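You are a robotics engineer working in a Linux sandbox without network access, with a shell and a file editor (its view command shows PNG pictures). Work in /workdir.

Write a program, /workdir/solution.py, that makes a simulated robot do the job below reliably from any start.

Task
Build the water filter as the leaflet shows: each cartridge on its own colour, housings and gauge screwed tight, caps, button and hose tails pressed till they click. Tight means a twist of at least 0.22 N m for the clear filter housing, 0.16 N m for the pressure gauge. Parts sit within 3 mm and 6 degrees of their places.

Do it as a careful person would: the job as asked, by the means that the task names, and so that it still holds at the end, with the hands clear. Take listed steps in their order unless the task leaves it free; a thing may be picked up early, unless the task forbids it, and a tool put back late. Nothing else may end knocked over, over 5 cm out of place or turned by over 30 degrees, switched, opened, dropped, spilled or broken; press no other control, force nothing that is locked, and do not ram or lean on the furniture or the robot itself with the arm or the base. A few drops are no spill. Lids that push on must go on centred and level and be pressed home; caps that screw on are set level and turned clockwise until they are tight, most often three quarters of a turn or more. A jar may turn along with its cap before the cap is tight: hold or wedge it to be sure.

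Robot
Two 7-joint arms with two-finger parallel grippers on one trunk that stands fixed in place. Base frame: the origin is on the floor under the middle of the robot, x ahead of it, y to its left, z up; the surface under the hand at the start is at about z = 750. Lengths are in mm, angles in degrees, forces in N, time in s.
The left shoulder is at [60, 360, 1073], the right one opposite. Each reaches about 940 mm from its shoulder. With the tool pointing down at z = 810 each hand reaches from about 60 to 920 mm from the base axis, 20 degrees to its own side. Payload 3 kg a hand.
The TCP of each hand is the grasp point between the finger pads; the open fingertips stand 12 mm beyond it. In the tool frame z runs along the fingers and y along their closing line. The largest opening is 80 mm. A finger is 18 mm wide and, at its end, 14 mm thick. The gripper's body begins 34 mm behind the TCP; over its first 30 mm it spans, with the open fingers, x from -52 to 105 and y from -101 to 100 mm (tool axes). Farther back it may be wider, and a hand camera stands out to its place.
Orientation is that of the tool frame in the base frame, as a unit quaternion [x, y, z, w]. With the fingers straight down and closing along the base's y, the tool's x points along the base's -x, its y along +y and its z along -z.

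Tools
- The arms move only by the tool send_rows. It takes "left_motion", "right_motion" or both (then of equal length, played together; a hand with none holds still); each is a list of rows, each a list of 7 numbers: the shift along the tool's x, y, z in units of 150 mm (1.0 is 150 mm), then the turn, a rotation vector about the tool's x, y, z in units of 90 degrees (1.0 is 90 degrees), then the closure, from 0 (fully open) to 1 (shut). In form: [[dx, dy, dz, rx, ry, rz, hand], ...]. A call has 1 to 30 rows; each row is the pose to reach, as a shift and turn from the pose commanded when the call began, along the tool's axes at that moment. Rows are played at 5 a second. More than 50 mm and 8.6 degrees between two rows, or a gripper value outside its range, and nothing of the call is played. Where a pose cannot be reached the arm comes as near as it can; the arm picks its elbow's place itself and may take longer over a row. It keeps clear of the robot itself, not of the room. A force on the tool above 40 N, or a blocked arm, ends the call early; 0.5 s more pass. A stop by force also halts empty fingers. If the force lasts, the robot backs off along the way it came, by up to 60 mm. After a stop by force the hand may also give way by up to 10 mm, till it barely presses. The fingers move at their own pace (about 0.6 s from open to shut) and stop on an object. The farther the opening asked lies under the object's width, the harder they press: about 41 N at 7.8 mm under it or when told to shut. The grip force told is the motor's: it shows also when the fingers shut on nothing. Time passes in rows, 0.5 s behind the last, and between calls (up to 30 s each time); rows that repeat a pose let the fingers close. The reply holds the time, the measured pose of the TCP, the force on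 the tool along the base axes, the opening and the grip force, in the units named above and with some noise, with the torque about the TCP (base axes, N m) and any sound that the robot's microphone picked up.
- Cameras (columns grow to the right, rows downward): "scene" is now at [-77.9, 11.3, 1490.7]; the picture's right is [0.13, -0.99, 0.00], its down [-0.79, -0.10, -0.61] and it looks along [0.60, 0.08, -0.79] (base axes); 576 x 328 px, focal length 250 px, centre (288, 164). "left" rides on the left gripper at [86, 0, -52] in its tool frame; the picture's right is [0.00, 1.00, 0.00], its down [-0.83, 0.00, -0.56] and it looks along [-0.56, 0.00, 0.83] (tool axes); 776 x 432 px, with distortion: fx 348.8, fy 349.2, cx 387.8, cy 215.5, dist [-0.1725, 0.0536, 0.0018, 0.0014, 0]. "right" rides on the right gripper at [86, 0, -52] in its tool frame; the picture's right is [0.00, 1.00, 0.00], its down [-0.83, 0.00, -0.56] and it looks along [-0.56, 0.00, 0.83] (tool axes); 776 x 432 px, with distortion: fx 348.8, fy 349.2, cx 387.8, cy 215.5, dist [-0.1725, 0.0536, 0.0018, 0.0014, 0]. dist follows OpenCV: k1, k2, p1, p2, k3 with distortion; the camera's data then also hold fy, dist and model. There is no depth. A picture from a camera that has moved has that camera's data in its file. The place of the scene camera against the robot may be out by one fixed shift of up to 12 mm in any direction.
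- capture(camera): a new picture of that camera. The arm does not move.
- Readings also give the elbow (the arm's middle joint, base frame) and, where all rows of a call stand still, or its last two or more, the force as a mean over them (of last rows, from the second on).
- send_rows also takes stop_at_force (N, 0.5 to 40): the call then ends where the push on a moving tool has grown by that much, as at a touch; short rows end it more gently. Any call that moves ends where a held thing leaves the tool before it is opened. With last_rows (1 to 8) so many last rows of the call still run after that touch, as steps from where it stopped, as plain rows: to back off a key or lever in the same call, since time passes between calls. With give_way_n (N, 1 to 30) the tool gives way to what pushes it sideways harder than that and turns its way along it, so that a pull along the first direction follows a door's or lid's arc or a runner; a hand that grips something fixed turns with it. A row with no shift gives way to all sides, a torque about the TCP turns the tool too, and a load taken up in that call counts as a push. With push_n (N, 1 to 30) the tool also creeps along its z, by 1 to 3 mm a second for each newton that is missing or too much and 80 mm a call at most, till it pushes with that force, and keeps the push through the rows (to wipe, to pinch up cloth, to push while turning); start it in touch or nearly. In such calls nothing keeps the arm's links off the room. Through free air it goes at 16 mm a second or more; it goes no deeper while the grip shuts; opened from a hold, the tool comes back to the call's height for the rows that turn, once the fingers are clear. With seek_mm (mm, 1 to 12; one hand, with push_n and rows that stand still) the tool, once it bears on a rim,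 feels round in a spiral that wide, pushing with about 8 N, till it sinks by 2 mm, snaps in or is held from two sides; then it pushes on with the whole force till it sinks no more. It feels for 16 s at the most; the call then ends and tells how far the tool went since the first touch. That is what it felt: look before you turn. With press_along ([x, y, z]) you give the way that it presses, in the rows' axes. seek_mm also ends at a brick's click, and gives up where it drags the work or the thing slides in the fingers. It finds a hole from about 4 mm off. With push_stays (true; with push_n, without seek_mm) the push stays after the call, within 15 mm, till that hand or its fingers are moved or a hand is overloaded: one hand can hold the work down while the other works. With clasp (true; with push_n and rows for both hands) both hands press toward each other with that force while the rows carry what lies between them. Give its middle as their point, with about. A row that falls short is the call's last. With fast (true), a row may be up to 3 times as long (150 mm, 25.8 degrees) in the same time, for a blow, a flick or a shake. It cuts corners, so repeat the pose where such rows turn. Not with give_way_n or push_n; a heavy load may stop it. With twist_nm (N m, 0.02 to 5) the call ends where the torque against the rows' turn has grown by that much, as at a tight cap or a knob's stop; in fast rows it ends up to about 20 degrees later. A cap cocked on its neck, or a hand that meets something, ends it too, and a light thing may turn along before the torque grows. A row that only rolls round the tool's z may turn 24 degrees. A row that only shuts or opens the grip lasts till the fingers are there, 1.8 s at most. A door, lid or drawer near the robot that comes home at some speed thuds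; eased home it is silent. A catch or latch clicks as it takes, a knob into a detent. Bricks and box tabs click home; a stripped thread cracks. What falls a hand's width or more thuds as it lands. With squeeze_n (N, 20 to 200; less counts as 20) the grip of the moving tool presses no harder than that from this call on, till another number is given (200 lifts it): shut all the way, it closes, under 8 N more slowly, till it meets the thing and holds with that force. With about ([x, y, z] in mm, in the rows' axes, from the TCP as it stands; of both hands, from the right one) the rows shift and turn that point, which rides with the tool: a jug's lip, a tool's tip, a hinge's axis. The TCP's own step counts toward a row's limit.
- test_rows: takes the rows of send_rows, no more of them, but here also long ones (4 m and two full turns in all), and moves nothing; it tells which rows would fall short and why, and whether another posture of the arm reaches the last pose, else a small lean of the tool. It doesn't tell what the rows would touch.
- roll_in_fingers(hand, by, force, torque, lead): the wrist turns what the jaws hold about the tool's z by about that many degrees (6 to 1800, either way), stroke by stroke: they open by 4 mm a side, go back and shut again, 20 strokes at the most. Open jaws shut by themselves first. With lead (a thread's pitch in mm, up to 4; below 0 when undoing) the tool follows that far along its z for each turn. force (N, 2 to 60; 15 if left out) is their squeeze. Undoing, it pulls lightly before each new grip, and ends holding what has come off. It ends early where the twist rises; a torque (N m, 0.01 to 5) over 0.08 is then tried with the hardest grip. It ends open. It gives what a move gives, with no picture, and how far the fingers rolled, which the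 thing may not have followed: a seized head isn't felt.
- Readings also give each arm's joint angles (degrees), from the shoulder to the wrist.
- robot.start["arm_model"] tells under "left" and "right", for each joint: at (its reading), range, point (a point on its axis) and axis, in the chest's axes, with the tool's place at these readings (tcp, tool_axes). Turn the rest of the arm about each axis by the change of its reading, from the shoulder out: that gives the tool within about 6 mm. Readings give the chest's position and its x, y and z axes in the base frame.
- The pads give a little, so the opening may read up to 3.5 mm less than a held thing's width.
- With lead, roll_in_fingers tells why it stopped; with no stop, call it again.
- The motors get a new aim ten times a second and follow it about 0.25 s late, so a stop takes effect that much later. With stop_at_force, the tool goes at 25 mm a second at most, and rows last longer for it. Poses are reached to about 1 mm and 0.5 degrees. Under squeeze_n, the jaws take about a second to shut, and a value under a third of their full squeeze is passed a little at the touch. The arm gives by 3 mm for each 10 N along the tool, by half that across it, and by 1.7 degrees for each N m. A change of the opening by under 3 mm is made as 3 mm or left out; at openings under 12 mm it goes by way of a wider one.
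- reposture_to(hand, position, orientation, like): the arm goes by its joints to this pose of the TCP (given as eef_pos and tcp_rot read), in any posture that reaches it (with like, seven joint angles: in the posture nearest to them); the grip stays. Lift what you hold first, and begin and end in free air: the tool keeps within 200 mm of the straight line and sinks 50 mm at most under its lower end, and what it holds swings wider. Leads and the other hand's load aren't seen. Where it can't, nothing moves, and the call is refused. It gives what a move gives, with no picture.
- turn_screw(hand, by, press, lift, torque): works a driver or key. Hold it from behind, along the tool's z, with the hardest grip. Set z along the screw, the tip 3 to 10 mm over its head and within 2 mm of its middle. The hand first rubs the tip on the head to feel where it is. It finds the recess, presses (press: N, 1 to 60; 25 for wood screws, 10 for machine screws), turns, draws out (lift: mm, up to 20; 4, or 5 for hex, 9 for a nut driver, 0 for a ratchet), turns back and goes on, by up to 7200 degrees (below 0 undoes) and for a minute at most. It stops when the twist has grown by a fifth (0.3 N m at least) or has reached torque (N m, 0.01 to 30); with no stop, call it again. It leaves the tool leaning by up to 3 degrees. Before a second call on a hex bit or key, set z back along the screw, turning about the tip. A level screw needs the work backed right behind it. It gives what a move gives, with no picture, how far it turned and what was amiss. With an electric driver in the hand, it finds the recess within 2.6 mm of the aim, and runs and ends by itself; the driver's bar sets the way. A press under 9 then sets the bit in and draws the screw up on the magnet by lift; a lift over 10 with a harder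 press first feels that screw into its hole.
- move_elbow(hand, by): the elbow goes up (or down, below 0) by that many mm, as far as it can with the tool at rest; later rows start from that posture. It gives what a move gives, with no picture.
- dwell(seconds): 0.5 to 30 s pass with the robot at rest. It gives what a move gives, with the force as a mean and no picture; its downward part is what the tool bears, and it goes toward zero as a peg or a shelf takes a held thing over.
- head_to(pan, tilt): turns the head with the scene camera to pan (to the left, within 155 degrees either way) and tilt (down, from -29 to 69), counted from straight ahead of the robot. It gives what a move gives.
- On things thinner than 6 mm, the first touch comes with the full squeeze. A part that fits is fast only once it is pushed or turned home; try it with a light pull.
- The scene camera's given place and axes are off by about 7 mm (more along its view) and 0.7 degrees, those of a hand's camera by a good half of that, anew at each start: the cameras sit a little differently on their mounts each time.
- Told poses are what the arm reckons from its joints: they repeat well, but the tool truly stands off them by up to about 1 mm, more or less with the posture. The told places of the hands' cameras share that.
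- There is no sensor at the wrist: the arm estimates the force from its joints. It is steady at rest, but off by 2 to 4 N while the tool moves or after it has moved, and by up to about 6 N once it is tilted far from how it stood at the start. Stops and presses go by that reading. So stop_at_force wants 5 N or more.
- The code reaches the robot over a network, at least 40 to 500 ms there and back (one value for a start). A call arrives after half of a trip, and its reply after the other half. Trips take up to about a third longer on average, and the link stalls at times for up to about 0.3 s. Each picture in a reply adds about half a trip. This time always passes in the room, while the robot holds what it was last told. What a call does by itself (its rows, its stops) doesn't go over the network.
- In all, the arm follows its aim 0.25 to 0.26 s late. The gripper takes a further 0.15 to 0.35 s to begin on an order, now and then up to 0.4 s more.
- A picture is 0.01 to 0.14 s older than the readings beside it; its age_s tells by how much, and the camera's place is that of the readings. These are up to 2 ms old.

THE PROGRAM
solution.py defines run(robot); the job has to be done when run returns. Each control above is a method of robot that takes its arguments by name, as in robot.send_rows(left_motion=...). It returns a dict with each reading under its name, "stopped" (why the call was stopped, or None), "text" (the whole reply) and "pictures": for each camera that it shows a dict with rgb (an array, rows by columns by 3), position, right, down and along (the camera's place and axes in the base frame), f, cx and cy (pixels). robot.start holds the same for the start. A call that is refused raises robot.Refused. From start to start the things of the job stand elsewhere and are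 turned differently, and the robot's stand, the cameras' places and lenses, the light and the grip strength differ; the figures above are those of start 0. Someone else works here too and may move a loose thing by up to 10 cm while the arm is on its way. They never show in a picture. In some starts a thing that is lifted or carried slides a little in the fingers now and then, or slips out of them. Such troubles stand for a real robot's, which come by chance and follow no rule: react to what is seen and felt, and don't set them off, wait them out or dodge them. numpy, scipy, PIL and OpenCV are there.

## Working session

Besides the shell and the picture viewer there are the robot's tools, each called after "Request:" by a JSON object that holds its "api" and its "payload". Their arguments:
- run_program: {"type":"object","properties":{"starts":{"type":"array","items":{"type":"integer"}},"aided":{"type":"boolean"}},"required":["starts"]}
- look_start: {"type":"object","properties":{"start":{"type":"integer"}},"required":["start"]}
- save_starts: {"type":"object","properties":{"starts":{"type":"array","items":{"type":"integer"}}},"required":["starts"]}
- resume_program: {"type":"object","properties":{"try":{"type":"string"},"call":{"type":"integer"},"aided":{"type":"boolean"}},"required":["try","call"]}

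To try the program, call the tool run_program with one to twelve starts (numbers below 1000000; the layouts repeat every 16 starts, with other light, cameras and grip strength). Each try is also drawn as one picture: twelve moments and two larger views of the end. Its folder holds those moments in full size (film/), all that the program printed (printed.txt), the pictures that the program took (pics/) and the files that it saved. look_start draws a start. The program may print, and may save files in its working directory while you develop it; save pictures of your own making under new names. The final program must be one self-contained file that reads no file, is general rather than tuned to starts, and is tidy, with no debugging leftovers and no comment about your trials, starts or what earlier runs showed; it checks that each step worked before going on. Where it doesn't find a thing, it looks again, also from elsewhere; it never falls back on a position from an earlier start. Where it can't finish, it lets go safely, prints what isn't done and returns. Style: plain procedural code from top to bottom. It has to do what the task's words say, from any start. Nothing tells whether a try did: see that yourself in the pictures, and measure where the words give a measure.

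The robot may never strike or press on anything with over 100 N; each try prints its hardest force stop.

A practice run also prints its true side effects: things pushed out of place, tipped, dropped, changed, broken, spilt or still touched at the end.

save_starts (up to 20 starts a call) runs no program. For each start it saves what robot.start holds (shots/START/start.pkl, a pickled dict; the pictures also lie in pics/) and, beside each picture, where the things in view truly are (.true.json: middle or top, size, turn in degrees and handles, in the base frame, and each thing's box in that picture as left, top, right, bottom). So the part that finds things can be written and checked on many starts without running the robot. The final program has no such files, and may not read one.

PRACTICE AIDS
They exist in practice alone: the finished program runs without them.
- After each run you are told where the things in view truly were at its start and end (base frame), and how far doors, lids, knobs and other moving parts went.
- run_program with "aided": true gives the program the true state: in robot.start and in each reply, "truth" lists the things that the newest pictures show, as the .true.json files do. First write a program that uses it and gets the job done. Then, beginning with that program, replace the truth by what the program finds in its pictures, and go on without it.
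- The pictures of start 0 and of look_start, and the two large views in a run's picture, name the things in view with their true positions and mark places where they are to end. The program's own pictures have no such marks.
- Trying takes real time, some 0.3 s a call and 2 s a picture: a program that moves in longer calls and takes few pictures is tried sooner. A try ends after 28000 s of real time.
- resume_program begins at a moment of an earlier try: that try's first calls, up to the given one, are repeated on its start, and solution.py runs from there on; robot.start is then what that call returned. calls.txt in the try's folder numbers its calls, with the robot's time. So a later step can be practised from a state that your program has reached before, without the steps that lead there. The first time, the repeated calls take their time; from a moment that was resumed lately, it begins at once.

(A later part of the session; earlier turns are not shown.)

View /workdir/v/a.png

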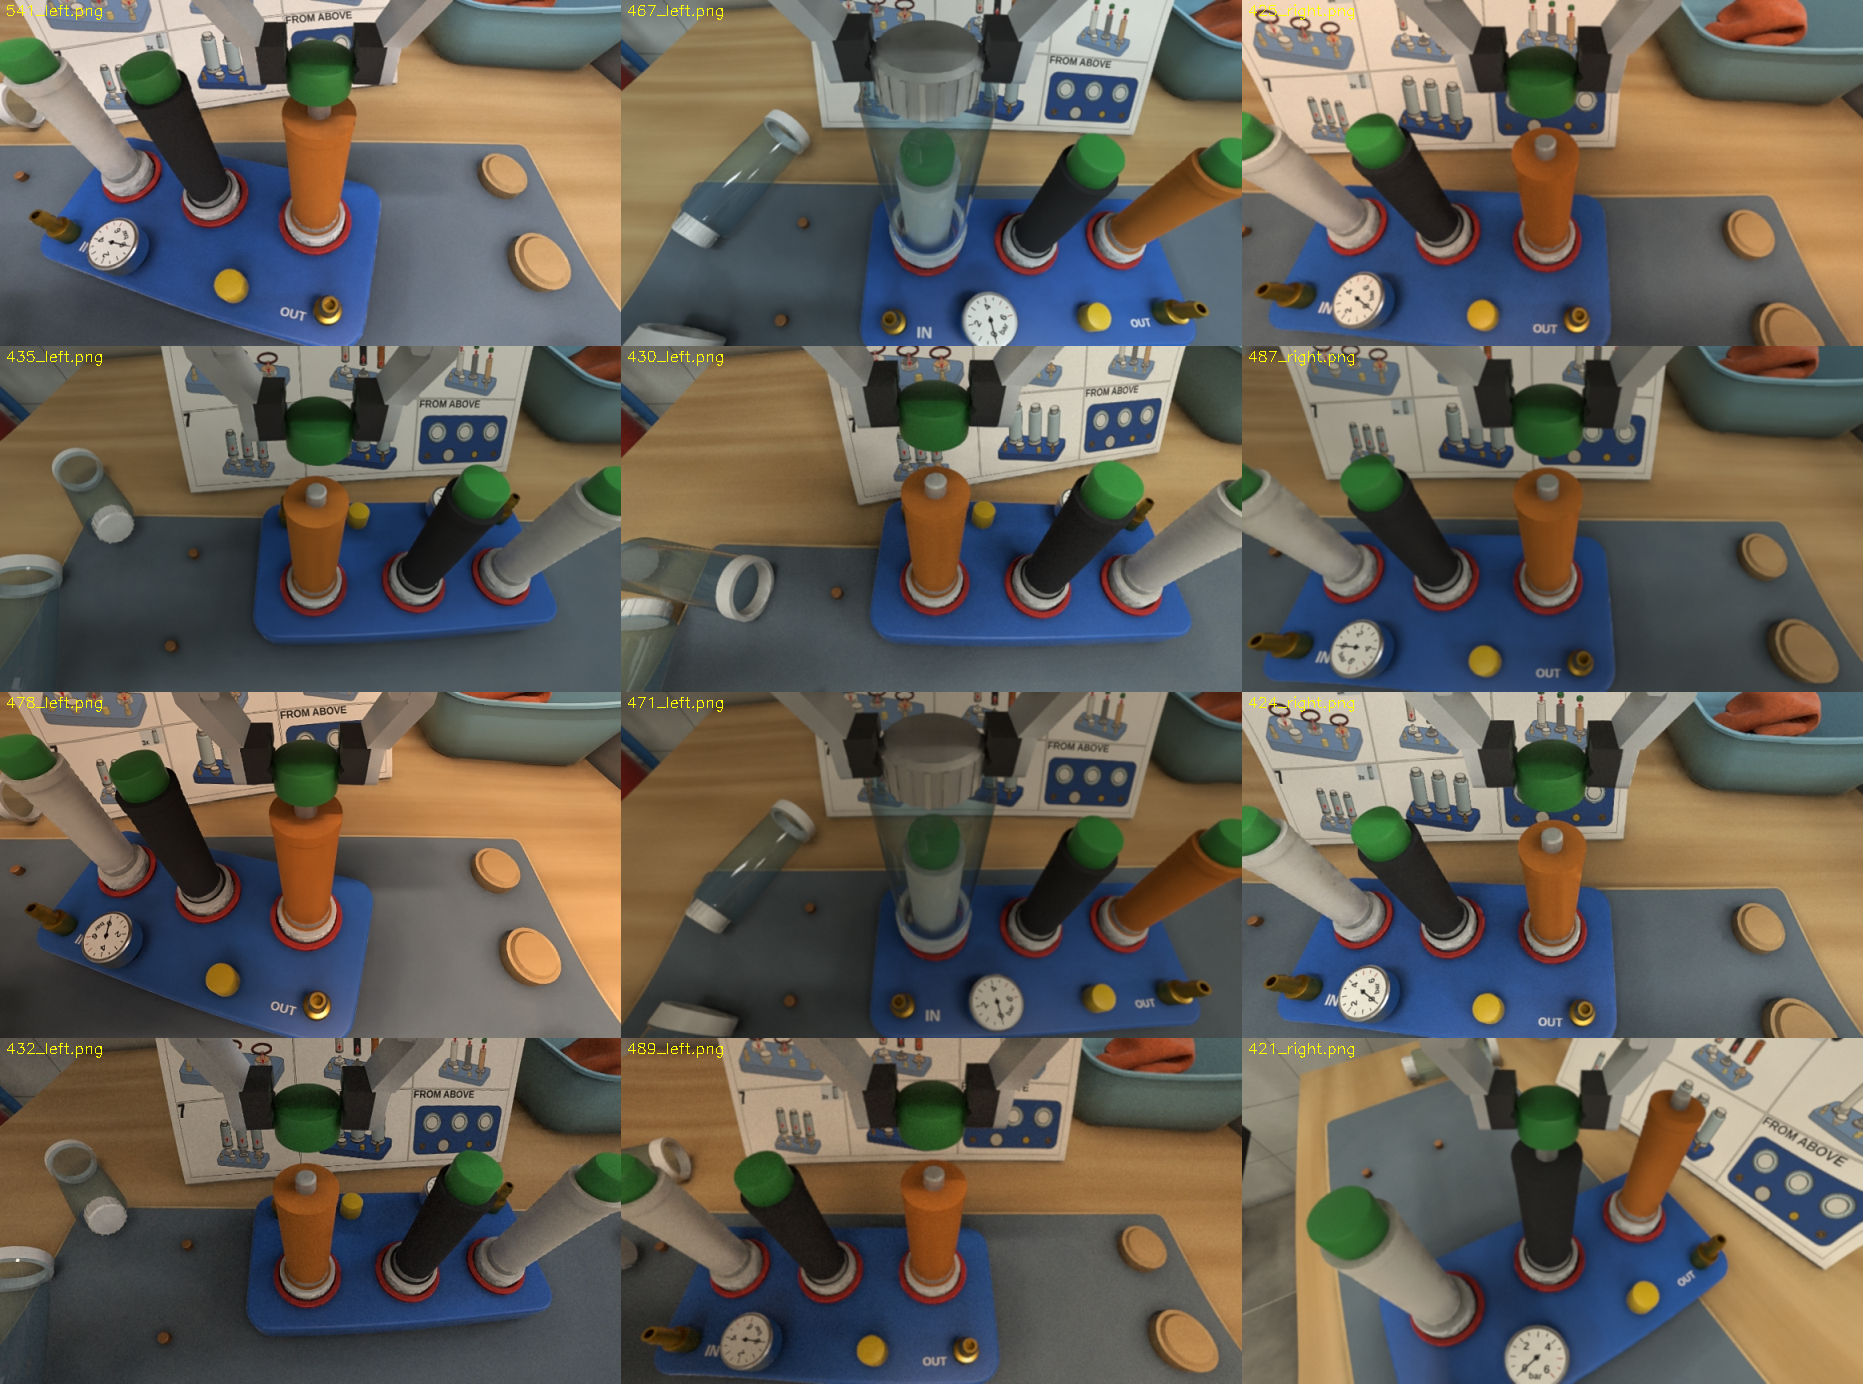

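View /workdir/v/b.png

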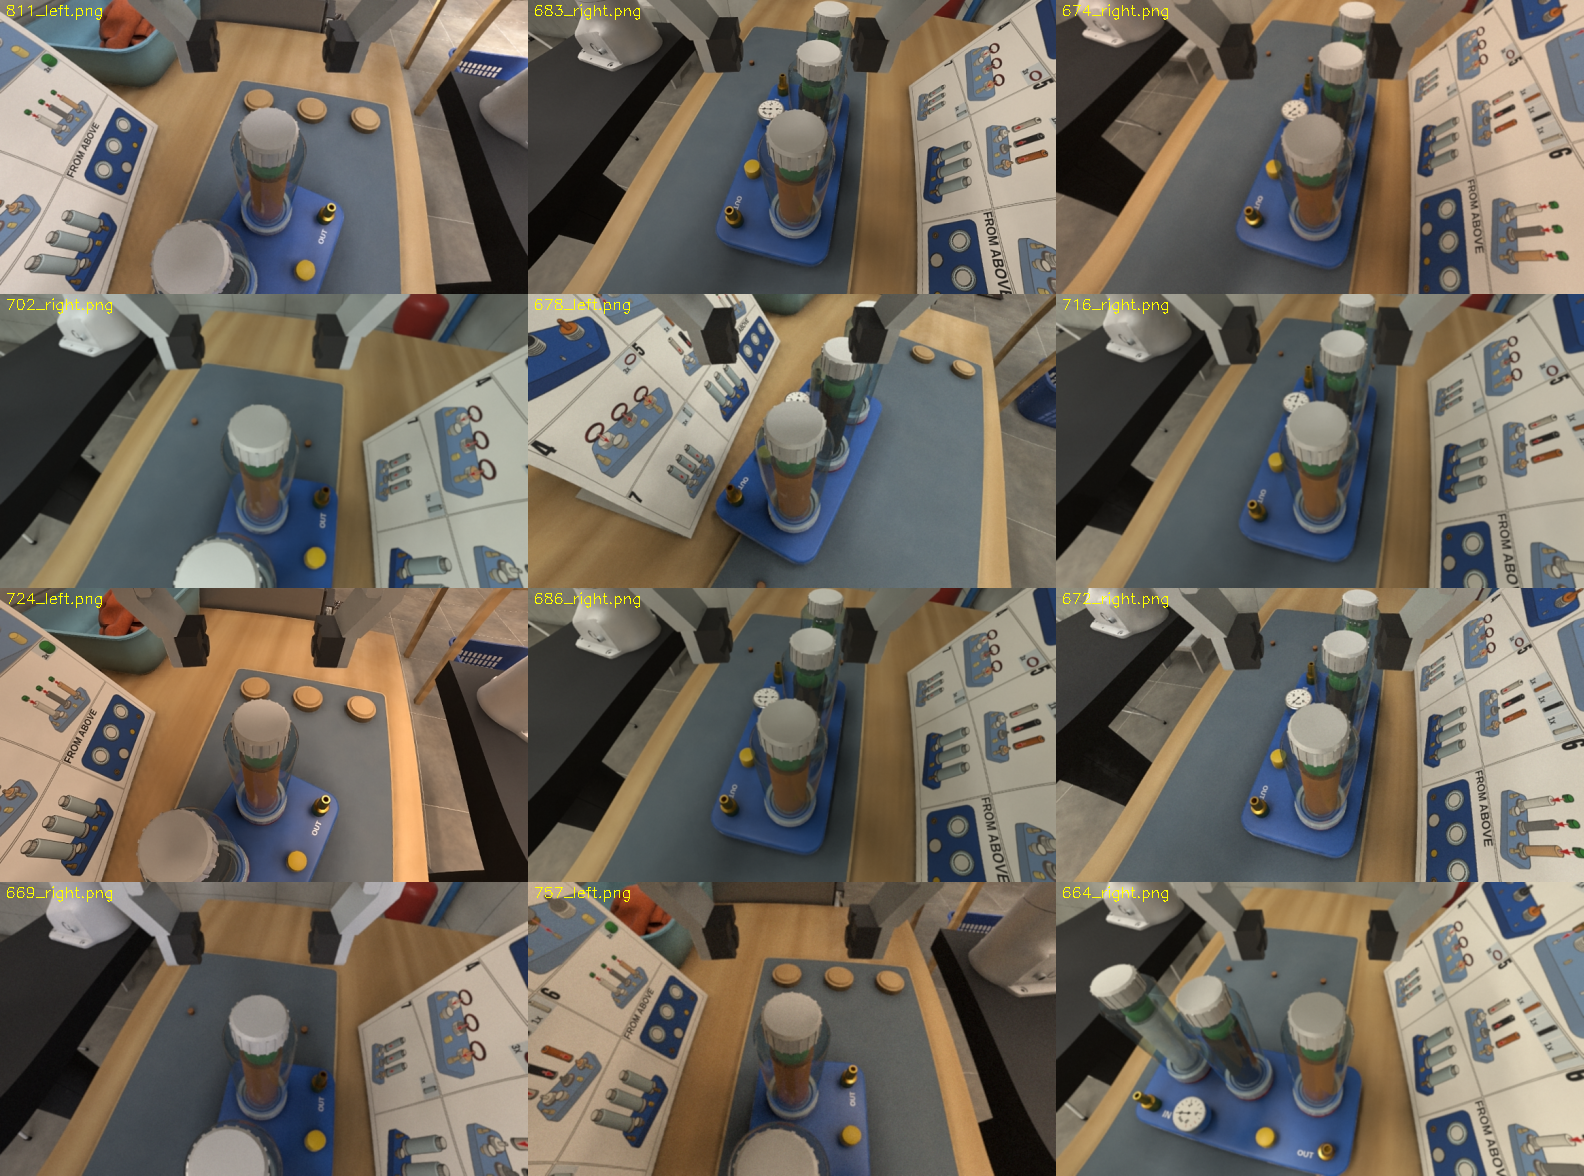

